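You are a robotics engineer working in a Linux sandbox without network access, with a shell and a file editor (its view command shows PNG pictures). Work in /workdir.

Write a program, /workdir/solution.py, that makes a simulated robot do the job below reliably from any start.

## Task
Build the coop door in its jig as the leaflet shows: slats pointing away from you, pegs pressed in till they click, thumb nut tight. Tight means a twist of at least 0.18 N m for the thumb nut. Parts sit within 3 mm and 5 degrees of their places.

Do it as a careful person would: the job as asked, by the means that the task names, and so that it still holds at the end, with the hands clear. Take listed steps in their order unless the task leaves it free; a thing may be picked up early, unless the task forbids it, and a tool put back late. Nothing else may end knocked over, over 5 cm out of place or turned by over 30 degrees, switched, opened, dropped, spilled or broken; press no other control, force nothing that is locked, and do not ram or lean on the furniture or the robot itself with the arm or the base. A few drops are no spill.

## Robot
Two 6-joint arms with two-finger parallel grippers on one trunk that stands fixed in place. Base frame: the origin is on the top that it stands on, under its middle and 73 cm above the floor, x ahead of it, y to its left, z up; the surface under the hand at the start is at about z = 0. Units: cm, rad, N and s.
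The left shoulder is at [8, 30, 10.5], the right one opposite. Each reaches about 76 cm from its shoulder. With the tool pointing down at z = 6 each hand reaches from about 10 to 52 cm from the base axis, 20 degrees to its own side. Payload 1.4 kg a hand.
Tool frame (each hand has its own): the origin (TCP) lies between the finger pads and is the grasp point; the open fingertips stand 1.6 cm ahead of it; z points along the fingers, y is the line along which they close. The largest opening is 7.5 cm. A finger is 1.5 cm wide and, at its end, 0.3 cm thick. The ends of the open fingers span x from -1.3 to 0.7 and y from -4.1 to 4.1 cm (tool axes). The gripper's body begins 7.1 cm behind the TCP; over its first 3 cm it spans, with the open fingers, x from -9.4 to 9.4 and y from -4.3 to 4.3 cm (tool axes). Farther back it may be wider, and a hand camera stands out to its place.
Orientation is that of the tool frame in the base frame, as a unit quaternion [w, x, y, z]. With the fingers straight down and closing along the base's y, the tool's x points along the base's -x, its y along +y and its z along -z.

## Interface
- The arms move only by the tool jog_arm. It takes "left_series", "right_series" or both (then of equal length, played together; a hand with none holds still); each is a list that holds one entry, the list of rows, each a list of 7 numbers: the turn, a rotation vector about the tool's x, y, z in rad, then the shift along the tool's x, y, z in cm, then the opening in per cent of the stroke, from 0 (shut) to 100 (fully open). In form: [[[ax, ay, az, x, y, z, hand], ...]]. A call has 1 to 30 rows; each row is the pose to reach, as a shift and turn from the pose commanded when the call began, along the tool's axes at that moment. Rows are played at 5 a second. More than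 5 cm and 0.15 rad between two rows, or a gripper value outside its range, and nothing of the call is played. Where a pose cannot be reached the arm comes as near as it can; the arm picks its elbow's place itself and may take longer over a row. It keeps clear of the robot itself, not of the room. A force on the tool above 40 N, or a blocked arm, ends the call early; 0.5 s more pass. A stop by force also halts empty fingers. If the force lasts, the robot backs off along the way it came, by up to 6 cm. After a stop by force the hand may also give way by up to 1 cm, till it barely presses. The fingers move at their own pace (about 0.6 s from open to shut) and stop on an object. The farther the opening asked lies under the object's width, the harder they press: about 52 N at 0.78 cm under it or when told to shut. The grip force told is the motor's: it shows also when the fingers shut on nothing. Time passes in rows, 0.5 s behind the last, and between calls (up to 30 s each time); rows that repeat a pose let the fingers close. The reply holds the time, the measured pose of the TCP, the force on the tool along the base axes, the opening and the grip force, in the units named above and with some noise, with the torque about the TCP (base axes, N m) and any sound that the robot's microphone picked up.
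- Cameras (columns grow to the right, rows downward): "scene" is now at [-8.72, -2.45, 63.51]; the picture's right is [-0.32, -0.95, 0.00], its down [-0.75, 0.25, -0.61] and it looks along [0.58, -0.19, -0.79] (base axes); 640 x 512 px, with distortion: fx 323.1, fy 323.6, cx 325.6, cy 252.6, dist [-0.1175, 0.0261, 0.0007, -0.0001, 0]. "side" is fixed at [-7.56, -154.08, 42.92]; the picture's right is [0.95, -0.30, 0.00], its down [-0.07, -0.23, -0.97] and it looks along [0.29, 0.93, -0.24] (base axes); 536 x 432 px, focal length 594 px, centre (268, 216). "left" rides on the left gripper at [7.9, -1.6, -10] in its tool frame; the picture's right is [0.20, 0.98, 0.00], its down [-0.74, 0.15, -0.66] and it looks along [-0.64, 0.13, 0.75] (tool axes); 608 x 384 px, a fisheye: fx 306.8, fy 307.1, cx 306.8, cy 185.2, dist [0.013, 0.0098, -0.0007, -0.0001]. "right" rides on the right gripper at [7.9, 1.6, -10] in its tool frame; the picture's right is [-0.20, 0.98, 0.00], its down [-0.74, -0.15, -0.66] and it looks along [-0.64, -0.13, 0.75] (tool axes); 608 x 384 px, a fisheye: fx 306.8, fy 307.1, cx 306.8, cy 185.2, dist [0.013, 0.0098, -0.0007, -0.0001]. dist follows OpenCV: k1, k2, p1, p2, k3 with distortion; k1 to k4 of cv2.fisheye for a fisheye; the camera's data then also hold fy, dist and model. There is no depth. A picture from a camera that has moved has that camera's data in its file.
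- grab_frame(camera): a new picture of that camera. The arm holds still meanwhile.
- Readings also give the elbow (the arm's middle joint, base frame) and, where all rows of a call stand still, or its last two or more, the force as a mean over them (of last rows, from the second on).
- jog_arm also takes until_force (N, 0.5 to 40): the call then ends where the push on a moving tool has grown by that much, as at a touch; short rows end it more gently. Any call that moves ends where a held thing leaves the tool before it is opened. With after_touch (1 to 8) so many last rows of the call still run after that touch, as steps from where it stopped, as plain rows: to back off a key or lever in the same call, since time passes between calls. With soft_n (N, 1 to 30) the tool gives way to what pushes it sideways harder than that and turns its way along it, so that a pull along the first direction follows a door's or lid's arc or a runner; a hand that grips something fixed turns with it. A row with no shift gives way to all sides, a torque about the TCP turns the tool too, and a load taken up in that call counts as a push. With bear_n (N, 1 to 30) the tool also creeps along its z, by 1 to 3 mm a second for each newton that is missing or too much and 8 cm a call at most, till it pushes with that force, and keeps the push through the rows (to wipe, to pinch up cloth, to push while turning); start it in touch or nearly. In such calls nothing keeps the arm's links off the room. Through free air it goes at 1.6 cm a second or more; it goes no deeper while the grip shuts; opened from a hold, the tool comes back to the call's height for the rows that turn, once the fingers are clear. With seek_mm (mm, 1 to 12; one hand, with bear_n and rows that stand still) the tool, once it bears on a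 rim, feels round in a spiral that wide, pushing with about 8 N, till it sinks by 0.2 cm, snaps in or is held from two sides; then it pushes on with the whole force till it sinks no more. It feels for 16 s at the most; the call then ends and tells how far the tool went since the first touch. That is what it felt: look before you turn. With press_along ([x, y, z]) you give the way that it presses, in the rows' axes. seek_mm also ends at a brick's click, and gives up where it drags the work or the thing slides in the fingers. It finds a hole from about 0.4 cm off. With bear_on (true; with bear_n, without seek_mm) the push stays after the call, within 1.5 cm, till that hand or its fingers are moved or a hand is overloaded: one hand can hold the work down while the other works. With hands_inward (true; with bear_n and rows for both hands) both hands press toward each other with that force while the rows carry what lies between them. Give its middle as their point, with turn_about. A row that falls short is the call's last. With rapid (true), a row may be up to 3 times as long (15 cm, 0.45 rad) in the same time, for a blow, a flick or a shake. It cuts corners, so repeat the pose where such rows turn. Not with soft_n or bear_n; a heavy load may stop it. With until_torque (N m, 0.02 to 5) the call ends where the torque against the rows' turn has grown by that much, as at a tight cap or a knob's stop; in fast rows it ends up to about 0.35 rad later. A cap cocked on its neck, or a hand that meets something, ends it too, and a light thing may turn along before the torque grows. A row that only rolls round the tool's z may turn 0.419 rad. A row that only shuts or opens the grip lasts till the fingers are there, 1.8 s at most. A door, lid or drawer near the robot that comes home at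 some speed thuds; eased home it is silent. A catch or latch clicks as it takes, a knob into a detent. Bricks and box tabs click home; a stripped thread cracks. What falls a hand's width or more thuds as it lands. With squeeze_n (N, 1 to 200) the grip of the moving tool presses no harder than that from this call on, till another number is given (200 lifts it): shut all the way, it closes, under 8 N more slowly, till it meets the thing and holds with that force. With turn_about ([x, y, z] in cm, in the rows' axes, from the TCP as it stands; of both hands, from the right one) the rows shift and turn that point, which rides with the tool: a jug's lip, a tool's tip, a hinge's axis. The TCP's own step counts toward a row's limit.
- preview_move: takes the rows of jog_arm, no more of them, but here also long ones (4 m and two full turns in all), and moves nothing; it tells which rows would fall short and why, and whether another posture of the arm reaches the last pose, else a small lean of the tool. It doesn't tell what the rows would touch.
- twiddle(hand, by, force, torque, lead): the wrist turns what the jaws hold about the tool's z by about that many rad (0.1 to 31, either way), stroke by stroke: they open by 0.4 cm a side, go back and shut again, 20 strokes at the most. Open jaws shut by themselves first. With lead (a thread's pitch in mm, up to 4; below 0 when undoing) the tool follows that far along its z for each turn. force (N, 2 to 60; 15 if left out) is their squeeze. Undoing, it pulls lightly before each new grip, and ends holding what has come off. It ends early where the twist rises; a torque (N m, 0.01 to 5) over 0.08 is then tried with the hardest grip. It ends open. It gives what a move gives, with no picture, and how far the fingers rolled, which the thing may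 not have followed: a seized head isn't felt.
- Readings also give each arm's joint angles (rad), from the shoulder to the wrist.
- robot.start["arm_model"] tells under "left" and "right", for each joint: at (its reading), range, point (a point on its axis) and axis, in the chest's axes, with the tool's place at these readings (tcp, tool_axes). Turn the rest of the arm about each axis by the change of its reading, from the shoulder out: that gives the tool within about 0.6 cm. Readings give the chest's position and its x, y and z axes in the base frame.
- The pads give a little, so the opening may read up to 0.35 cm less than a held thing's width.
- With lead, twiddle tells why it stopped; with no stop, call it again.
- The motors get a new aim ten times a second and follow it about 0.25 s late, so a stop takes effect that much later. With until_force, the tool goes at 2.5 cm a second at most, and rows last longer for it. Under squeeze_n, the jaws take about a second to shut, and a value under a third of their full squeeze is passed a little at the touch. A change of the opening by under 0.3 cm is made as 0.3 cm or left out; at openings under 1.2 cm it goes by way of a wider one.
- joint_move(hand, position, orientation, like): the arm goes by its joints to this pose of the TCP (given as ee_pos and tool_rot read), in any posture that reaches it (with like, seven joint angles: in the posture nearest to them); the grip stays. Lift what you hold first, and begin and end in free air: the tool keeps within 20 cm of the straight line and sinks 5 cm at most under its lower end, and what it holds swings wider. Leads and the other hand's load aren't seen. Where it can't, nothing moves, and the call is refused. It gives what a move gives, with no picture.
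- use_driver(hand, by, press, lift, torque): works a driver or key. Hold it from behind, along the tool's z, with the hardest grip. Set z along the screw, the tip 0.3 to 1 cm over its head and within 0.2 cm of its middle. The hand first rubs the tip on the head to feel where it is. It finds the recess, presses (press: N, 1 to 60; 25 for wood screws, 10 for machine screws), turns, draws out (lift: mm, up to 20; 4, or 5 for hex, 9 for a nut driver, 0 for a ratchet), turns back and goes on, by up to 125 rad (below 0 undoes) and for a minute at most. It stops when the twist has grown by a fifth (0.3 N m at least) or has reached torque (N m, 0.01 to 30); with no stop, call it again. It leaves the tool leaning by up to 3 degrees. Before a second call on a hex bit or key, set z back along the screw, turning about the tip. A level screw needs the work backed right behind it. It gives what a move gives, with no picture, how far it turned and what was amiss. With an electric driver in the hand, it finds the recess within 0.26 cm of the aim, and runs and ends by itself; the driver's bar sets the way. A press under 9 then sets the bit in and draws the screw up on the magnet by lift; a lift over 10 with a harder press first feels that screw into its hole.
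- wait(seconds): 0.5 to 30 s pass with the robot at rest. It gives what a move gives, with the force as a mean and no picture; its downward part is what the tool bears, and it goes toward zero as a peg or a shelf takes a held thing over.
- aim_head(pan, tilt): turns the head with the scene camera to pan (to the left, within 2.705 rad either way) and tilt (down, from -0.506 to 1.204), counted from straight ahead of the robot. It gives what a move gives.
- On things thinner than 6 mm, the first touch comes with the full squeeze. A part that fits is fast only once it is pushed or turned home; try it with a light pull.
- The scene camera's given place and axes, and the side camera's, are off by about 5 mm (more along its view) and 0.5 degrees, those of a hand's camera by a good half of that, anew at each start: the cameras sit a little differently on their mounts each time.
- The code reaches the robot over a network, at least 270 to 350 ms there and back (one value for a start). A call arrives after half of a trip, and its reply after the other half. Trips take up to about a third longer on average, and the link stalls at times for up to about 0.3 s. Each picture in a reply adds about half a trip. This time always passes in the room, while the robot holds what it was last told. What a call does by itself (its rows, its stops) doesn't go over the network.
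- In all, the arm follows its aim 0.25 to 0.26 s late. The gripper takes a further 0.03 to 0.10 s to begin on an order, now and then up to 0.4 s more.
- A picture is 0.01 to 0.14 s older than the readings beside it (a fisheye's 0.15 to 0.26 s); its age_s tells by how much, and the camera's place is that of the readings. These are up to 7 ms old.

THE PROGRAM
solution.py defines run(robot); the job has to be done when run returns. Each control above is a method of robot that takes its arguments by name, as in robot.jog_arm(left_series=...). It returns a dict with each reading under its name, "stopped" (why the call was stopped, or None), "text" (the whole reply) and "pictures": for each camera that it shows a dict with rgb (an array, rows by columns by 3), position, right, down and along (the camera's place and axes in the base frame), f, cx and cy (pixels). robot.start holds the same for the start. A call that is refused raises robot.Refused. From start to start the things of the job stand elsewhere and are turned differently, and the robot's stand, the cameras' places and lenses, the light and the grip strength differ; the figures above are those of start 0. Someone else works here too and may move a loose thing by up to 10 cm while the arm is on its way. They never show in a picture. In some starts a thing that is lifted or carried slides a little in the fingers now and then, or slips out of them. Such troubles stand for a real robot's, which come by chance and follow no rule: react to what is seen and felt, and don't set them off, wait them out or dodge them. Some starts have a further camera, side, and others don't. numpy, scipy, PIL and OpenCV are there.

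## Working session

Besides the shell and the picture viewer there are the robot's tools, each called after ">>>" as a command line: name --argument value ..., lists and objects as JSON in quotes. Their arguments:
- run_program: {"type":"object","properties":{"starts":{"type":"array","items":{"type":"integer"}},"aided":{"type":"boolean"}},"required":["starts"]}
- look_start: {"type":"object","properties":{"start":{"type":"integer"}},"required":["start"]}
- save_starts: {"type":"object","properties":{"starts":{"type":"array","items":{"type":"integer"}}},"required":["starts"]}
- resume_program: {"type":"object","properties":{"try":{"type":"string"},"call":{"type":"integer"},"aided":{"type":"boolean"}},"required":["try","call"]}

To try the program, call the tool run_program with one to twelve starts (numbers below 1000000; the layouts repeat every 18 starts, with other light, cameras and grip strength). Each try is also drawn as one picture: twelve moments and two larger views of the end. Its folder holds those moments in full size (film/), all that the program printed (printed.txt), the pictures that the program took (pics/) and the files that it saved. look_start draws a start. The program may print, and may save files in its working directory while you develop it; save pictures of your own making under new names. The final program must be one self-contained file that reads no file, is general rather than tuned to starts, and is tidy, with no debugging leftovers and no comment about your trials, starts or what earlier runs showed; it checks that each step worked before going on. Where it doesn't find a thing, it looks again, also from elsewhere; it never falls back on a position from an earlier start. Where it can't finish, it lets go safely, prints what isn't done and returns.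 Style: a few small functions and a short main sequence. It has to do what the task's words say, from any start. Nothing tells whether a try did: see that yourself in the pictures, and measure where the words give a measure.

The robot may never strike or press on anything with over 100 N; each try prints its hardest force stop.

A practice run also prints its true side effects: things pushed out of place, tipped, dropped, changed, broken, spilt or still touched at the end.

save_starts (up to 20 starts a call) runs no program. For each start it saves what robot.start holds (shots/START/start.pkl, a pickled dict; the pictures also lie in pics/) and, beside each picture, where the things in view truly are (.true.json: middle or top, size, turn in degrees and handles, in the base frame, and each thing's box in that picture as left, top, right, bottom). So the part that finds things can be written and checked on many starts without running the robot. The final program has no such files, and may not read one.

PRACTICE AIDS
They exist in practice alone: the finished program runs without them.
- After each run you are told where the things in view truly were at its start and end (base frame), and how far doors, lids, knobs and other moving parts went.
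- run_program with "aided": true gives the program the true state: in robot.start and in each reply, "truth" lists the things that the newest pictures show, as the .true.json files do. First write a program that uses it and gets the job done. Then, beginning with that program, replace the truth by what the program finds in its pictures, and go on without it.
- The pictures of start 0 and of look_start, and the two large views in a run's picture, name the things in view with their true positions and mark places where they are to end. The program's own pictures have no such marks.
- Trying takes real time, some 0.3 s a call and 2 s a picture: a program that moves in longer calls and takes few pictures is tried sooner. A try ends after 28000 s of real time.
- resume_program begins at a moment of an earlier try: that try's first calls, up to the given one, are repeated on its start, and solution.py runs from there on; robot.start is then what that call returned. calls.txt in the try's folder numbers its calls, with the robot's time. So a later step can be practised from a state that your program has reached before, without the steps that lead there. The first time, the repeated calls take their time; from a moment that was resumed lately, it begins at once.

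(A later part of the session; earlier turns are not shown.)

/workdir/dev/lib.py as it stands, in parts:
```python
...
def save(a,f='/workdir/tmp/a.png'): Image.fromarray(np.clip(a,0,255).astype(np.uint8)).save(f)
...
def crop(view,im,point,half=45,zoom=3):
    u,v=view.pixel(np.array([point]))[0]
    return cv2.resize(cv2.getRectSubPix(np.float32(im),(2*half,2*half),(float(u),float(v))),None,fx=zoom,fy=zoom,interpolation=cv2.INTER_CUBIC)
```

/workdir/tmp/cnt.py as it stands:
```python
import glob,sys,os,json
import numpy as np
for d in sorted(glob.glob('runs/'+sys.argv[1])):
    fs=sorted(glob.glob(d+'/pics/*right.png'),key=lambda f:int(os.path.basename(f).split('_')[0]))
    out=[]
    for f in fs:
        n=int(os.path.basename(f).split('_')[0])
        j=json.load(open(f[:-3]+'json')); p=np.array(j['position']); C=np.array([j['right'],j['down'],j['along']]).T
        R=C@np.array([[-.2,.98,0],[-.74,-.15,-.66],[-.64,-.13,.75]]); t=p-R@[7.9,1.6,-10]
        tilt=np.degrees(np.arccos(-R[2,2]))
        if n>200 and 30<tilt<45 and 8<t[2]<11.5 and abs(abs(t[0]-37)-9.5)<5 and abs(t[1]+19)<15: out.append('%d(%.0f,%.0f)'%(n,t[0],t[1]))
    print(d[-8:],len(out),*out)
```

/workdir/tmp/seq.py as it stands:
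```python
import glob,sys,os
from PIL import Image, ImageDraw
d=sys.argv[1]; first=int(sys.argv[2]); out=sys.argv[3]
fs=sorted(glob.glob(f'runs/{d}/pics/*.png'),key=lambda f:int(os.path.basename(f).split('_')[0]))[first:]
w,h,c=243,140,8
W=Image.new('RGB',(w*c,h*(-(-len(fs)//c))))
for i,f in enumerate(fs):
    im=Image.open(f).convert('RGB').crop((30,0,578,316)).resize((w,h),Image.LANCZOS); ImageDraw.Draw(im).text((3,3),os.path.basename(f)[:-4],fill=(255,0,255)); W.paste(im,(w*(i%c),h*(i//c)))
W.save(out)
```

>>> run_program --starts '[330,331,332,333,334,335,336,337,338,339,340,341]'

```text
start 330: the program ran to its end; ended at 2609 s after 739 calls; force stops 0; side effects: none; picture: runs/046_start330/film.png
truly, at the start (base frame, cm): pointed brace middle [53.4, -47.9, 0.8], turned 8.0 degrees; pointed slat middle [38.2, 2.9, 0.6], turned -95.0 degrees; pointed slat middle [30.4, 12.3, 0.6], turned 93.0 degrees; pointed slat middle [44.5, 20.2, 0.6], turned -88.0 degrees; pointed slat middle [31.8, 31.3, 0.6], turned -102.0 degrees; turn button middle [15.0, -39.5, 0.6], turned -84.0 degrees; wooden peg middle [34.0, -44.9, 0.7], turned -51.0 degrees; wooden peg middle [52.1, -54.4, 0.7], turned 91.0 degrees; wooden peg middle [37.5, -63.1, 0.7], turned 106.0 degrees; wooden peg middle [43.3, -38.5, 0.7], turned 173.0 degrees; wooden peg middle [40.4, -71.4, 0.7], turned 162.0 degrees; wooden peg middle [34.4, -75.3, 0.7], turned -143.0 degrees; wooden peg middle [53.6, -65.0, 0.7], turned -22.0 degrees; wooden peg middle [9.9, -44.4, 0.7], turned 75.0 degrees; thumb nut middle [42.2, -56.8, 0.8], turned 121.0 degrees; peg block middle [28.0, -57.5, 1.1], turned -90.0 degrees
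truly, at the end (base frame, cm): pointed brace middle [37.1, -19.1, 2.5], turned -58.0 degrees; pointed slat middle [37.1, -28.4, 4.0], turned -90.0 degrees; pointed slat middle [37.1, -22.2, 4.0], turned -90.0 degrees; pointed slat middle [37.1, -15.9, 4.0], turned -90.0 degrees; pointed slat middle [37.2, -9.7, 4.0], turned -90.0 degrees; turn button middle [37.0, -33.1, 5.4], turned -90.0 degrees; wooden peg middle [46.5, -16.0, 4.0], turned -136.0 degrees; wooden peg middle [27.5, -28.4, 4.0], turned -106.0 degrees; wooden peg middle [27.5, -22.2, 4.0], turned 155.0 degrees; wooden peg middle [27.5, -9.8, 4.0], turned -174.0 degrees; wooden peg middle [46.5, -22.2, 4.0], turned -137.0 degrees; wooden peg middle [27.5, -16.0, 4.0], turned 145.0 degrees; wooden peg middle [46.5, -28.4, 4.0], turned -86.0 degrees; wooden peg middle [46.5, -9.8, 4.0], turned 144.0 degrees; thumb nut middle [37.0, -33.1, 6.8], turned 35.0 degrees; peg block middle [28.0, -57.5, 1.1], turned -90.0 degrees

start 331: the program ran to its end; ended at 2660 s after 733 calls; force stops 1, the hardest at 55 N; side effects: none; picture: runs/046_start331/film.png
truly, at the start (base frame, cm): pointed brace middle [37.3, -43.9, 0.8], turned 3.0 degrees; pointed slat middle [34.1, 6.5, 0.6], turned -88.0 degrees; pointed slat middle [39.1, 13.8, 0.6], turned -90.0 degrees; pointed slat middle [37.1, 21.3, 0.6], turned -92.0 degrees; pointed slat middle [47.1, 30.1, 0.6], turned 93.0 degrees; turn button middle [14.3, -42.8, 0.6], turned -94.0 degrees; wooden peg middle [37.3, -57.2, 0.7], turned 29.0 degrees; wooden peg middle [36.7, -73.7, 0.7], turned 164.0 degrees; wooden peg middle [42.7, -68.6, 0.7], turned -22.0 degrees; wooden peg middle [28.3, -38.4, 0.6], turned -56.0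 degrees; wooden peg middle [50.2, -58.6, 0.7], turned 127.0 degrees; wooden peg middle [5.4, -54.2, 0.7], turned 140.0 degrees; wooden peg middle [45.2, -50.1, 0.7], turned 34.0 degrees; wooden peg middle [15.2, -55.0, 0.7], turned -76.0 degrees; thumb nut middle [42.6, -55.5, 0.8], turned 179.0 degrees; peg block middle [28.0, -57.5, 1.1], turned -90.0 degrees
truly, at the end (base frame, cm): pointed brace middle [37.1, -19.1, 2.5], turned -58.0 degrees; pointed slat middle [37.2, -28.4, 4.0], turned -90.0 degrees; pointed slat middle [37.1, -22.2, 4.0], turned -90.0 degrees; pointed slat middle [37.2, -16.0, 4.0], turned -90.0 degrees; pointed slat middle [37.2, -9.7, 4.0], turned -90.0 degrees; turn button middle [37.0, -33.1, 5.4], turned -90.0 degrees; wooden peg middle [46.6, -22.2, 4.0], turned 95.0 degrees; wooden peg middle [27.6, -16.0, 4.0], turned 85.0 degrees; wooden peg middle [27.6, -22.2, 4.0], turned 152.0 degrees; wooden peg middle [27.6, -9.8, 4.0], turned 125.0 degrees; wooden peg middle [46.6, -16.0, 4.0], turned 149.0 degrees; wooden peg middle [27.6, -28.4, 4.0], turned -146.0 degrees; wooden peg middle [46.6, -28.4, 4.0], turned -146.0 degrees; wooden peg middle [46.6, -9.8, 4.0], turned 114.0 degrees; thumb nut middle [37.1, -33.1, 6.8], turned 89.0 degrees; peg block middle [28.0, -57.5, 1.1], turned -90.0 degrees

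start 332: the program ran to its end; ended at 2565 s after 721 calls; force stops 0; side effects: none; picture: runs/046_start332/film.png
truly, at the start (base frame, cm): pointed brace middle [50.1, -59.2, 0.8], turned -89.0 degrees; pointed slat middle [46.5, 3.6, 0.6], turned -92.0 degrees; pointed slat middle [42.1, 12.6, 0.6], turned -94.0 degrees; pointed slat middle [37.6, 22.6, 0.6], turned 89.0 degrees; pointed slat middle [26.6, 30.9, 0.6], turned -87.0 degrees; turn button middle [12.0, -66.1, 0.6], turned 153.0 degrees; wooden peg middle [43.1, -47.2, 0.7], turned 179.0 degrees; wooden peg middle [32.3, -43.7, 0.7], turned 12.0 degrees; wooden peg middle [16.7, -52.8, 0.7], turned -111.0 degrees; wooden peg middle [34.4, -70.2, 0.7], turned -170.0 degrees; wooden peg middle [37.9, -57.2, 0.7], turned 0.0 degrees; wooden peg middle [18.7, -63.7, 0.7], turned 138.0 degrees; wooden peg middle [28.5, -39.5, 0.7], turned -43.0 degrees; wooden peg middle [20.1, -42.3, 0.7], turned -176.0 degrees; thumb nut middle [38.1, -40.1, 0.8], turned 54.0 degrees; peg block middle [28.0, -57.5, 1.1], turned -90.0 degrees
truly, at the end (base frame, cm): pointed brace middle [37.1, -19.1, 2.5], turned -58.0 degrees; pointed slat middle [37.1, -22.2, 4.0], turned -90.0 degrees; pointed slat middle [37.1, -28.4, 4.0], turned -90.0 degrees; pointed slat middle [37.1, -16.0, 4.0], turned -90.0 degrees; pointed slat middle [37.1, -9.7, 4.0], turned -90.0 degrees; turn button middle [36.9, -33.1, 5.4], turned -90.0 degrees; wooden peg middle [27.5, -22.2, 4.0], turned 96.0 degrees; wooden peg middle [46.5, -28.4, 4.0], turned -93.0 degrees; wooden peg middle [46.5, -9.8, 4.0], turned 146.0 degrees; wooden peg middle [27.5, -9.8, 4.0], turned 126.0 degrees; wooden peg middle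 [46.5, -22.2, 4.0], turned 126.0 degrees; wooden peg middle [27.5, -16.0, 4.0], turned 146.0 degrees; wooden peg middle [46.5, -16.0, 4.0], turned 149.0 degrees; wooden peg middle [27.5, -28.4, 4.0], turned -145.0 degrees; thumb nut middle [37.0, -33.1, 6.8], turned 128.0 degrees; peg block middle [28.0, -57.5, 1.1], turned -90.0 degrees

start 333: the program ran to its end; ended at 2556 s after 703 calls; force stops 0; side effects: none; picture: runs/046_start333/film.png
truly, at the start (base frame, cm): pointed brace middle [28.2, -42.3, 0.8], turned -8.0 degrees; pointed slat middle [36.6, 5.3, 0.6], turned -87.0 degrees; pointed slat middle [28.4, 13.0, 0.6], turned -91.0 degrees; pointed slat middle [49.5, 21.3, 0.6], turned -90.0 degrees; pointed slat middle [37.5, 33.5, 0.6], turned 75.0 degrees; turn button middle [50.9, -62.9, 0.6], turned 69.0 degrees; wooden peg middle [42.7, -49.8, 0.7], turned -83.0 degrees; wooden peg middle [21.7, -68.9, 0.7], turned 156.0 degrees; wooden peg middle [36.6, -71.9, 0.7], turned 56.0 degrees; wooden peg middle [43.9, -56.9, 0.7], turned 121.0 degrees; wooden peg middle [14.8, -54.7, 0.7], turned -94.0 degrees; wooden peg middle [42.1, -75.1, 0.7], turned -156.0 degrees; wooden peg middle [38.7, -51.7, 0.7], turned 67.0 degrees; wooden peg middle [14.5, -61.1, 0.7], turned -115.0 degrees; thumb nut middle [48.4, -46.8, 0.8], turned -173.0 degrees; peg block middle [28.0, -57.5, 1.1], turned -90.0 degrees
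truly, at the end (base frame, cm): pointed brace middle [37.1, -19.0, 2.5], turned -58.0 degrees; pointed slat middle [37.1, -28.4, 4.0], turned -90.0 degrees; pointed slat middle [37.1, -22.2, 4.0], turned -90.0 degrees; pointed slat middle [37.1, -16.0, 4.0], turned -90.0 degrees; pointed slat middle [37.1, -9.8, 4.0], turned -90.0 degrees; turn button middle [37.0, -33.0, 5.4], turned -90.0 degrees; wooden peg middle [46.5, -22.2, 4.0], turned 156.0 degrees; wooden peg middle [27.5, -22.2, 4.0], turned 125.0 degrees; wooden peg middle [27.5, -16.0, 4.0], turned 146.0 degrees; wooden peg middle [46.5, -9.8, 4.0], turned 174.0 degrees; wooden peg middle [27.5, -28.4, 4.0], turned -135.0 degrees; wooden peg middle [27.5, -9.8, 4.0], turned 156.0 degrees; wooden peg middle [46.5, -16.0, 4.0], turned -84.0 degrees; wooden peg middle [46.5, -28.4, 4.0], turned -112.0 degrees; thumb nut middle [37.0, -33.1, 6.8], turned 80.0 degrees; peg block middle [28.0, -57.5, 1.1], turned -90.0 degrees

start 334: the program ran to its end; ended at 2574 s after 726 calls; force stops 0; side effects: none; picture: runs/046_start334/film.png
truly, at the start (base frame, cm): pointed brace middle [38.2, -44.2, 0.8], turned 1.0 degrees; pointed slat middle [35.7, 4.7, 0.6], turned -93.0 degrees; pointed slat middle [36.4, 13.4, 0.6], turned -89.0 degrees; pointed slat middle [33.4, 22.1, 0.6], turned -91.0 degrees; pointed slat middle [47.1, 33.4, 0.6], turned 81.0 degrees; turn button middle [13.5, -41.6, 0.6], turned 147.0 degrees; wooden peg middle [39.3, -38.5, 0.7], turned 159.0 degrees; wooden peg middle [44.3, -51.7, 0.7], turned 75.0 degrees; wooden peg middle [47.3, -39.3, 0.7], turned 126.0 degrees; wooden peg middle [31.1, -68.8, 0.7], turned -147.0 degrees; wooden peg middle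 [19.7, -57.5, 0.7], turned 102.0 degrees; wooden peg middle [36.1, -51.7, 0.7], turned -13.0 degrees; wooden peg middle [37.2, -63.7, 0.7], turned -44.0 degrees; wooden peg middle [14.2, -56.9, 0.7], turned 64.0 degrees; thumb nut middle [25.0, -75.2, 0.8], turned 83.0 degrees; peg block middle [28.0, -57.5, 1.1], turned -90.0 degrees
truly, at the end (base frame, cm): pointed brace middle [37.1, -19.0, 2.5], turned -58.0 degrees; pointed slat middle [37.2, -28.4, 4.0], turned -90.0 degrees; pointed slat middle [37.2, -22.2, 4.0], turned -90.0 degrees; pointed slat middle [37.2, -15.9, 4.0], turned -90.0 degrees; pointed slat middle [37.2, -9.7, 4.0], turned -90.0 degrees; turn button middle [37.0, -33.0, 5.4], turned -90.0 degrees; wooden peg middle [27.6, -9.8, 4.0], turned -125.0 degrees; wooden peg middle [46.6, -16.0, 4.0], turned 136.0 degrees; wooden peg middle [46.6, -22.2, 4.0], turned 95.0 degrees; wooden peg middle [27.6, -22.2, 4.0], turned 123.0 degrees; wooden peg middle [46.6, -9.8, 4.0], turned 76.0 degrees; wooden peg middle [46.5, -28.4, 4.0], turned -103.0 degrees; wooden peg middle [27.6, -16.0, 4.0], turned 113.0 degrees; wooden peg middle [27.5, -28.4, 4.0], turned -105.0 degrees; thumb nut middle [37.0, -33.1, 6.8], turned -140.0 degrees; peg block middle [28.0, -57.5, 1.1], turned -90.0 degrees

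start 335: the program ran to its end; ended at 2668 s after 737 calls; force stops 0; side effects: none; picture: runs/046_start335/film.png
truly, at the start (base frame, cm): pointed brace middle [31.1, -43.6, 0.8], turned -180.0 degrees; pointed slat middle [29.9, 5.1, 0.6], turned -92.0 degrees; pointed slat middle [34.1, 13.0, 0.6], turned -88.0 degrees; pointed slat middle [54.0, 23.0, 0.6], turned -92.0 degrees; pointed slat middle [28.2, 33.0, 0.6], turned -80.0 degrees; turn button middle [40.2, -63.0, 0.6], turned 9.0 degrees; wooden peg middle [33.9, -69.3, 0.7], turned 172.0 degrees; wooden peg middle [46.0, -67.9, 0.7], turned -127.0 degrees; wooden peg middle [45.7, -49.2, 0.7], turned 87.0 degrees; wooden peg middle [12.2, -48.0, 0.7], turned -17.0 degrees; wooden peg middle [14.3, -68.9, 0.7], turned 139.0 degrees; wooden peg middle [49.0, -54.6, 0.7], turned -35.0 degrees; wooden peg middle [41.9, -38.7, 0.7], turned -7.0 degrees; wooden peg middle [11.4, -58.5, 0.7], turned 160.0 degrees; thumb nut middle [51.7, -64.4, 0.8], turned 11.0 degrees; peg block middle [28.0, -57.5, 1.1], turned -90.0 degrees
truly, at the end (base frame, cm): pointed brace middle [37.1, -19.1, 2.5], turned 122.0 degrees; pointed slat middle [37.1, -28.4, 4.0], turned -90.0 degrees; pointed slat middle [37.2, -22.1, 4.0], turned -90.0 degrees; pointed slat middle [37.1, -15.9, 4.0], turned -90.0 degrees; pointed slat middle [37.2, -9.7, 4.0], turned -90.0 degrees; turn button middle [37.2, -33.1, 5.4], turned 90.0 degrees; wooden peg middle [27.6, -22.2, 4.0], turned 129.0 degrees; wooden peg middle [27.6, -28.4, 4.0], turned -77.0 degrees; wooden peg middle [46.6, -16.0, 4.0], turned -154.0 degrees; wooden peg middle [46.6, -22.2, 4.0], turned 106.0 degrees; wooden peg middle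 [27.6, -16.0, 4.0], turned -125.0 degrees; wooden peg middle [46.6, -28.4, 4.0], turned -100.0 degrees; wooden peg middle [27.6, -9.8, 4.0], turned 156.0 degrees; wooden peg middle [46.6, -9.8, 4.0], turned 114.0 degrees; thumb nut middle [37.1, -33.1, 6.8], turned -74.0 degrees; peg block middle [28.0, -57.5, 1.1], turned -90.0 degrees

start 336: the program ran to its end; ended at 2519 s after 701 calls; force stops 0; side effects: none; picture: runs/046_start336/film.png
truly, at the start (base frame, cm): pointed brace middle [35.1, -44.6, 0.8], turned 178.0 degrees; pointed slat middle [36.6, 5.5, 0.6], turned -90.0 degrees; pointed slat middle [39.2, 13.0, 0.6], turned -94.0 degrees; pointed slat middle [38.7, 21.7, 0.6], turned -91.0 degrees; pointed slat middle [27.2, 30.4, 0.6], turned -82.0 degrees; turn button middle [44.4, -68.1, 0.6], turned -149.0 degrees; wooden peg middle [37.4, -39.0, 0.7], turned -1.0 degrees; wooden peg middle [34.2, -67.1, 0.7], turned -119.0 degrees; wooden peg middle [12.5, -47.1, 0.7], turned 35.0 degrees; wooden peg middle [14.8, -62.8, 0.7], turned 68.0 degrees; wooden peg middle [3.8, -43.6, 0.7], turned 150.0 degrees; wooden peg middle [37.7, -54.2, 0.7], turned -101.0 degrees; wooden peg middle [14.4, -68.5, 0.7], turned -21.0 degrees; wooden peg middle [55.1, -55.8, 0.7], turned 118.0 degrees; thumb nut middle [52.5, -66.7, 0.8], turned 130.0 degrees; peg block middle [28.0, -57.5, 1.1], turned -90.0 degrees
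truly, at the end (base frame, cm): pointed brace middle [37.0, -19.1, 2.5], turned 122.0 degrees; pointed slat middle [37.1, -28.4, 4.0], turned -90.0 degrees; pointed slat middle [37.1, -22.1, 4.0], turned -90.0 degrees; pointed slat middle [37.1, -15.9, 4.0], turned -90.0 degrees; pointed slat middle [37.1, -9.7, 4.0], turned -90.0 degrees; turn button middle [37.0, -33.0, 5.4], turned -90.0 degrees; wooden peg middle [27.6, -9.7, 4.0], turned 106.0 degrees; wooden peg middle [46.5, -22.2, 4.0], turned -113.0 degrees; wooden peg middle [46.6, -9.8, 4.0], turned 155.0 degrees; wooden peg middle [27.5, -15.9, 4.0], turned 98.0 degrees; wooden peg middle [27.5, -22.1, 4.0], turned 95.0 degrees; wooden peg middle [46.5, -28.4, 4.0], turned -112.0 degrees; wooden peg middle [46.5, -16.0, 4.0], turned 145.0 degrees; wooden peg middle [27.5, -28.3, 4.0], turned 171.0 degrees; thumb nut middle [37.0, -33.0, 6.8], turned -20.0 degrees; peg block middle [28.0, -57.5, 1.1], turned -90.0 degrees

start 337: the program ran to its end; ended at 2387 s after 687 calls; force stops 0; side effects: none; picture: runs/046_start337/film.png
truly, at the start (base frame, cm): pointed brace middle [46.3, -44.0, 0.8], turned -2.0 degrees; pointed slat middle [36.8, 4.1, 0.6], turned -92.0 degrees; pointed slat middle [44.6, 14.2, 0.6], turned -86.0 degrees; pointed slat middle [26.5, 22.1, 0.6], turned -93.0 degrees; pointed slat middle [35.0, 32.7, 0.6], turned -77.0 degrees; turn button middle [61.5, -51.0, 0.6], turned -95.0 degrees; wooden peg middle [26.0, -74.9, 0.7], turned 25.0 degrees; wooden peg middle [46.2, -70.3, 0.7], turned 121.0 degrees; wooden peg middle [41.7, -50.5, 0.7], turned -24.0 degrees; wooden peg middle [54.2, -53.3, 0.7], turned -61.0 degrees; wooden peg middle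 [10.1, -50.5, 0.7], turned -8.0 degrees; wooden peg middle [12.2, -40.6, 0.7], turned 1.0 degrees; wooden peg middle [37.6, -57.9, 0.7], turned 142.0 degrees; wooden peg middle [24.7, -43.5, 0.7], turned -121.0 degrees; thumb nut middle [43.2, -55.4, 0.8], turned 32.0 degrees; peg block middle [28.0, -57.5, 1.1], turned -90.0 degrees
truly, at the end (base frame, cm): pointed brace middle [37.1, -19.0, 2.5], turned -58.0 degrees; pointed slat middle [37.1, -28.3, 4.0], turned -90.0 degrees; pointed slat middle [37.2, -22.2, 4.0], turned -90.0 degrees; pointed slat middle [37.1, -15.9, 4.0], turned -90.0 degrees; pointed slat middle [37.2, -9.8, 4.0], turned -90.0 degrees; turn button middle [37.0, -33.0, 5.4], turned -90.0 degrees; wooden peg middle [27.5, -9.8, 4.0], turned 126.0 degrees; wooden peg middle [27.5, -16.0, 4.0], turned 176.0 degrees; wooden peg middle [46.5, -28.4, 4.0], turned -98.0 degrees; wooden peg middle [46.5, -22.2, 4.0], turned -112.0 degrees; wooden peg middle [46.5, -16.0, 4.0], turned -95.0 degrees; wooden peg middle [27.5, -28.4, 4.0], turned -145.0 degrees; wooden peg middle [27.5, -22.2, 4.0], turned 127.0 degrees; wooden peg middle [46.5, -9.8, 4.0], turned -140.0 degrees; thumb nut middle [37.0, -33.1, 6.8], turned -55.0 degrees; peg block middle [28.0, -57.5, 1.1], turned -90.0 degrees

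start 338: the program ran to its end; ended at 2465 s after 704 calls; force stops 0; side effects: none; picture: runs/046_start338/film.png
truly, at the start (base frame, cm): pointed brace middle [41.0, -42.8, 0.8], turned 0.0 degrees; pointed slat middle [37.7, 5.3, 0.6], turned -94.0 degrees; pointed slat middle [34.9, 13.7, 0.6], turned -89.0 degrees; pointed slat middle [27.4, 22.7, 0.6], turned -80.0 degrees; pointed slat middle [38.0, 34.0, 0.6], turned -90.0 degrees; turn button middle [22.5, -44.5, 0.6], turned -166.0 degrees; wooden peg middle [53.3, -66.7, 0.7], turned -30.0 degrees; wooden peg middle [47.5, -71.4, 0.7], turned 63.0 degrees; wooden peg middle [43.7, -48.1, 0.7], turned 98.0 degrees; wooden peg middle [27.4, -63.8, 0.7], turned -92.0 degrees; wooden peg middle [39.2, -59.0, 0.6], turned -95.0 degrees; wooden peg middle [15.8, -52.4, 0.7], turned 130.0 degrees; wooden peg middle [55.0, -50.9, 0.7], turned -30.0 degrees; wooden peg middle [29.5, -49.0, 0.7], turned -39.0 degrees; thumb nut middle [51.5, -58.3, 0.8], turned 149.0 degrees; peg block middle [32.6, -61.9, 1.1], turned -95.0 degrees
truly, at the end (base frame, cm): pointed brace middle [37.1, -19.0, 2.5], turned -58.0 degrees; pointed slat middle [37.2, -28.4, 4.0], turned -90.0 degrees; pointed slat middle [37.2, -22.1, 4.0], turned -90.0 degrees; pointed slat middle [37.2, -15.9, 4.0], turned -90.0 degrees; pointed slat middle [37.2, -9.8, 4.0], turned -90.0 degrees; turn button middle [37.0, -33.0, 5.4], turned -89.0 degrees; wooden peg middle [46.6, -22.2, 4.0], turned -90.0 degrees; wooden peg middle [27.6, -16.0, 4.0], turned -35.0 degrees; wooden peg middle [46.6, -16.0, 4.0], turned 106.0 degrees; wooden peg middle [27.6, -9.8, 4.0], turned -84.0 degrees; wooden peg middle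 [27.6, -22.2, 4.0], turned 155.0 degrees; wooden peg middle [27.6, -28.4, 4.0], turned -135.0 degrees; wooden peg middle [46.6, -28.4, 4.0], turned -98.0 degrees; wooden peg middle [46.6, -9.8, 4.0], turned 161.0 degrees; thumb nut middle [37.1, -33.1, 6.8], turned -45.0 degrees; peg block middle [30.3, -61.7, 1.1], turned -95.0 degrees

start 339: the program ran to its end; ended at 2473 s after 688 calls; force stops 0; side effects: none; picture: runs/046_start339/film.png
truly, at the start (base frame, cm): pointed brace middle [23.4, -44.6, 0.8], turned 176.0 degrees; pointed slat middle [23.6, 6.9, 0.6], turned 89.0 degrees; pointed slat middle [39.7, 13.7, 0.6], turned -90.0 degrees; pointed slat middle [42.6, 25.3, 0.6], turned -73.0 degrees; pointed slat middle [31.8, 36.9, 0.6], turned 88.0 degrees; turn button middle [42.4, -52.2, 0.6], turned 134.0 degrees; wooden peg middle [20.7, -72.4, 0.7], turned -61.0 degrees; wooden peg middle [18.0, -63.2, 0.7], turned -137.0 degrees; wooden peg middle [38.0, -39.0, 0.7], turned 15.0 degrees; wooden peg middle [18.2, -51.1, 0.7], turned 160.0 degrees; wooden peg middle [43.4, -45.7, 0.7], turned -139.0 degrees; wooden peg middle [41.8, -72.1, 0.7], turned 131.0 degrees; wooden peg middle [44.3, -66.0, 0.7], turned -15.0 degrees; wooden peg middle [37.7, -61.4, 0.7], turned 158.0 degrees; thumb nut middle [56.4, -52.5, 0.8], turned -8.0 degrees; peg block middle [28.0, -57.5, 1.1], turned -90.0 degrees
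truly, at the end (base frame, cm): pointed brace middle [37.1, -19.1, 2.5], turned 122.0 degrees; pointed slat middle [37.2, -28.3, 4.0], turned -90.0 degrees; pointed slat middle [37.1, -22.1, 4.0], turned -90.0 degrees; pointed slat middle [37.2, -16.0, 4.0], turned -90.0 degrees; pointed slat middle [37.2, -9.8, 4.0], turned -90.0 degrees; turn button middle [37.1, -33.0, 5.4], turned 90.0 degrees; wooden peg middle [46.6, -28.4, 4.0], turned -88.0 degrees; wooden peg middle [27.6, -16.0, 4.0], turned 176.0 degrees; wooden peg middle [27.6, -9.8, 4.0], turned 123.0 degrees; wooden peg middle [46.6, -9.8, 4.0], turned 29.0 degrees; wooden peg middle [46.6, -16.0, 4.0], turned 137.0 degrees; wooden peg middle [46.6, -22.2, 4.0], turned -156.0 degrees; wooden peg middle [27.6, -22.2, 4.0], turned 159.0 degrees; wooden peg middle [27.6, -28.4, 4.0], turned -108.0 degrees; thumb nut middle [37.1, -33.1, 6.8], turned -56.0 degrees; peg block middle [28.0, -57.5, 1.1], turned -90.0 degrees

start 340: the program ran to its end; ended at 2538 s after 699 calls; force stops 0; side effects: none; picture: runs/046_start340/film.png
truly, at the start (base frame, cm): pointed brace middle [44.6, -43.1, 0.8], turned -1.0 degrees; pointed slat middle [33.5, 5.8, 0.6], turned -93.0 degrees; pointed slat middle [39.2, 12.9, 0.6], turned -90.0 degrees; pointed slat middle [32.6, 21.7, 0.6], turned 96.0 degrees; pointed slat middle [36.2, 33.7, 0.6], turned 80.0 degrees; turn button middle [40.4, -53.3, 0.6], turned -37.0 degrees; wooden peg middle [19.5, -64.2, 0.7], turned -11.0 degrees; wooden peg middle [30.4, -69.2, 0.7], turned 174.0 degrees; wooden peg middle [56.4, -57.7, 0.7], turned -38.0 degrees; wooden peg middle [25.7, -42.3, 0.7], turned 167.0 degrees; wooden peg middle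 [26.7, -38.7, 0.6], turned -115.0 degrees; wooden peg middle [14.3, -23.8, 0.7], turned -5.0 degrees; wooden peg middle [47.8, -71.2, 0.7], turned -115.0 degrees; wooden peg middle [49.0, -50.1, 0.7], turned -107.0 degrees; thumb nut middle [39.0, -62.2, 0.8], turned -154.0 degrees; peg block middle [28.0, -57.5, 1.1], turned -90.0 degrees
truly, at the end (base frame, cm): pointed brace middle [37.0, -19.1, 2.5], turned -58.0 degrees; pointed slat middle [37.2, -28.4, 4.0], turned -90.0 degrees; pointed slat middle [37.1, -22.2, 4.0], turned -90.0 degrees; pointed slat middle [37.1, -16.0, 4.0], turned -90.0 degrees; pointed slat middle [37.1, -9.7, 4.0], turned -90.0 degrees; turn button middle [37.0, -33.0, 5.4], turned -90.0 degrees; wooden peg middle [46.5, -16.0, 4.0], turned 134.0 degrees; wooden peg middle [27.5, -28.4, 4.0], turned -146.0 degrees; wooden peg middle [46.5, -22.2, 4.0], turned -111.0 degrees; wooden peg middle [46.5, -9.8, 4.0], turned 132.0 degrees; wooden peg middle [27.5, -9.8, 4.0], turned -85.0 degrees; wooden peg middle [27.5, -16.0, 4.0], turned 139.0 degrees; wooden peg middle [27.5, -22.2, 4.0], turned 166.0 degrees; wooden peg middle [46.5, -28.4, 4.0], turned -102.0 degrees; thumb nut middle [37.0, -33.1, 6.8], turned -44.0 degrees; peg block middle [28.0, -57.5, 1.1], turned -90.0 degrees

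start 341: the program ran to its end; ended at 2496 s after 696 calls; force stops 0; side effects: none; picture: runs/046_start341/film.png
truly, at the start (base frame, cm): pointed brace middle [54.7, -51.4, 0.8], turned -48.0 degrees; pointed slat middle [34.2, 5.0, 0.6], turned -87.0 degrees; pointed slat middle [23.9, 13.0, 0.6], turned 89.0 degrees; pointed slat middle [56.9, 17.6, 0.6], turned 94.0 degrees; pointed slat middle [37.7, 31.4, 0.6], turned -115.0 degrees; turn button middle [54.9, -69.7, 0.6], turned 136.0 degrees; wooden peg middle [16.5, -23.7, 0.7], turned -95.0 degrees; wooden peg middle [39.3, -52.6, 0.7], turned 164.0 degrees; wooden peg middle [15.8, -58.1, 0.7], turned 114.0 degrees; wooden peg middle [24.2, -44.0, 0.7], turned 6.0 degrees; wooden peg middle [40.3, -64.0, 0.7], turned -103.0 degrees; wooden peg middle [39.1, -71.7, 0.7], turned -135.0 degrees; wooden peg middle [12.2, -71.7, 0.7], turned -116.0 degrees; wooden peg middle [17.9, -69.4, 0.7], turned -12.0 degrees; thumb nut middle [15.3, -40.4, 0.8], turned 44.0 degrees; peg block middle [28.0, -57.5, 1.1], turned -90.0 degrees
truly, at the end (base frame, cm): pointed brace middle [37.0, -19.1, 2.5], turned -58.0 degrees; pointed slat middle [37.1, -28.4, 4.0], turned -90.0 degrees; pointed slat middle [37.1, -22.2, 4.0], turned -90.0 degrees; pointed slat middle [37.1, -16.0, 4.0], turned -90.0 degrees; pointed slat middle [37.1, -9.8, 4.0], turned -90.0 degrees; turn button middle [37.0, -33.1, 5.4], turned 90.0 degrees; wooden peg middle [27.5, -28.4, 4.0], turned -145.0 degrees; wooden peg middle [27.5, -22.2, 4.0], turned -175.0 degrees; wooden peg middle [27.5, -16.0, 4.0], turned 148.0 degrees; wooden peg middle [46.5, -28.4, 4.0], turned -103.0 degrees; wooden peg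 middle [46.5, -22.2, 4.0], turned 120.0 degrees; wooden peg middle [27.5, -9.8, 4.0], turned 125.0 degrees; wooden peg middle [46.5, -9.8, 4.0], turned 141.0 degrees; wooden peg middle [46.5, -16.0, 4.0], turned 143.0 degrees; thumb nut middle [37.0, -33.1, 6.8], turned -5.0 degrees; peg block middle [28.0, -57.5, 1.1], turned -90.0 degrees
```

```bash
cd /workdir && cat runs/046_start3*/printed.txt | wc -c; cmp solution.py tmp/solution_043.py && cmp solution.py runs/046_start341/solution.py && echo same; python3 tmp/cnt.py '046_start3*' | cut -c1-12; grep -v -E 's (jog_arm|grab_frame|aim_head)$' runs/046_start331/calls.txt | head; grep -c . runs/046_start331/calls.txt
python3 tmp/seq.py 046_start331 38 tmp/b.png
python3 - <<'E'
import glob
from PIL import Image, ImageDraw
W=Image.new('RGB',(272*4,200*3))
for i,d in enumerate(sorted(glob.glob('runs/046_start3*'))):
    f=sorted(glob.glob(d+'/pics/*right.png'))[-1]
    im=Image.open(f).convert('RGB').crop((100,0,508,300)).resize((272,200),Image.LANCZOS); ImageDraw.Draw(im).text((4,4),d[-3:],fill=(255,255,0)); W.paste(im,(272*(i%4),200*(i//4)))
W.save('tmp/a.png')
E
ls runs/04[36]_start3*/pics/*scene.png | awk -F/ '{c[$2]++} END {for (k in c) if (c[k]>2) print k, c[k]}'
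```

```text
0
same
start330 8 3
start331 8 3
start332 9 3
start333 8 2
start334 8 2
start335 9 2
start336 8 3
start337 8 3
start338 8 2
start339 8 3
start340 8 3
start341 10 
733
```

View /workdir/tmp/a.png

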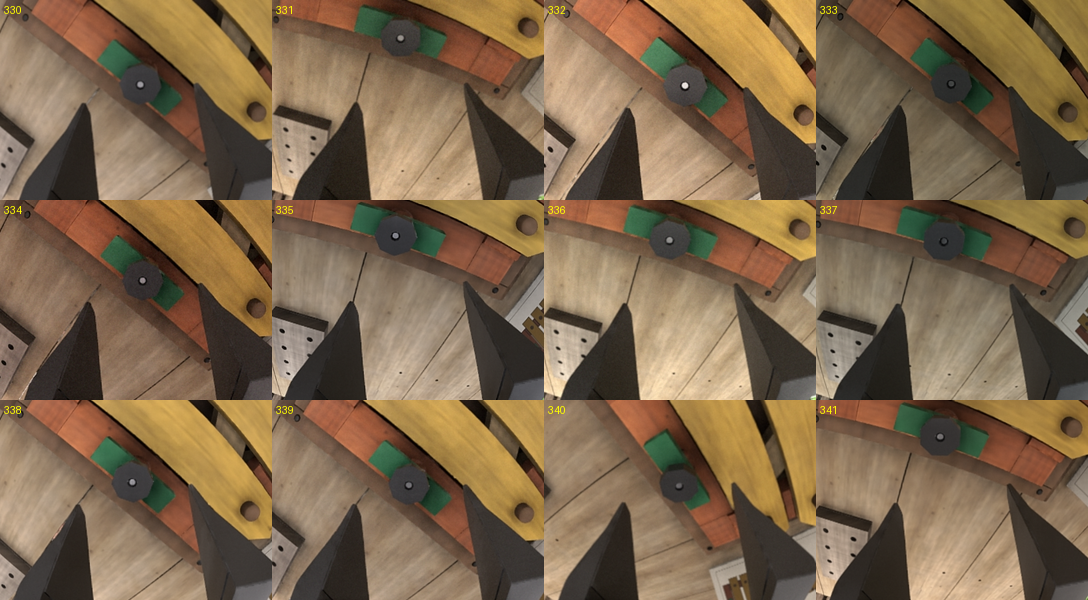

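View /workdir/tmp/b.png

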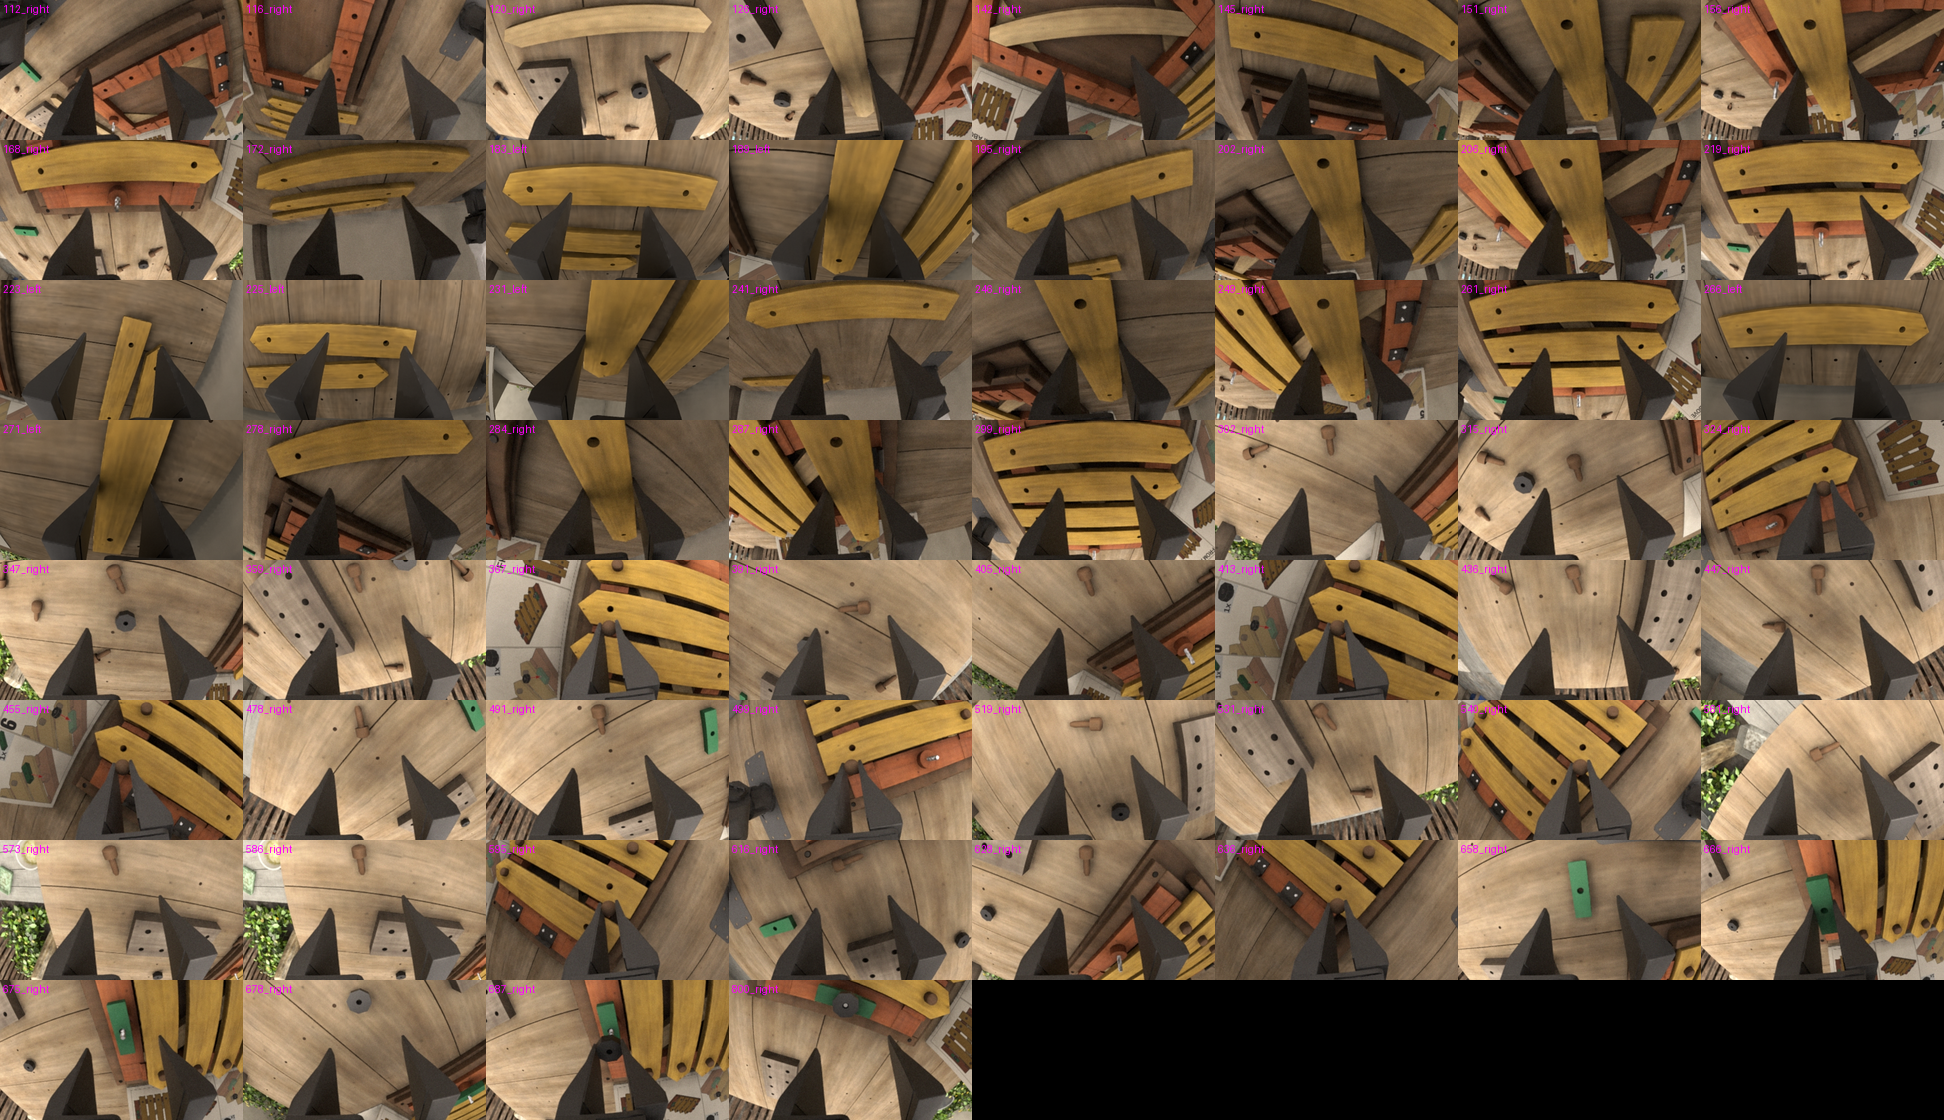

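```bash
cd /workdir && python3 tmp/cnt.py '046_start3*' | grep -v ' 8 '; sed -n 140,156p runs/046_start331/calls.txt | tr '\n' ';'; echo; python3 -m py_compile solution.py && grep -c -i -E 'DEV|truth|pickle|open\(' solution.py; wc -l solution.py
```

```text
start332 9 317(46,-32) 350(45,-19) 372(45,-19) 420(45,-13) 453(44,-7) 499(27,-32) 554(25,-20) 599(25,-13) 645(24,-7)
start335 9 290(45,-31) 323(45,-18) 379(45,-12) 425(44,-7) 471(27,-32) 494(27,-32) 535(25,-19) 589(25,-13) 638(24,-7)
start341 10 300(46,-32) 331(45,-20) 363(45,-14) 398(44,-8) 444(27,-32) 484(25,-21) 504(25,-21) 527(25,-21) 569(25,-14) 613(25,-8)
140 506.0 s jog_arm;141 513.2 s jog_arm;142 517.6 s jog_arm;143 524.5 s jog_arm;144 526.4 s jog_arm;145 526.8 s grab_frame;146 532.0 s jog_arm;147 537.3 s jog_arm;148 540.9 s jog_arm;149 542.8 s jog_arm;150 543.2 s grab_frame;151 545.2 s jog_arm;152 547.3 s jog_arm;153 552.0 s jog_arm;154 559.0 s jog_arm;155 564.8 s jog_arm;156 565.2 s grab_frame;
0
1564 solution.py
```

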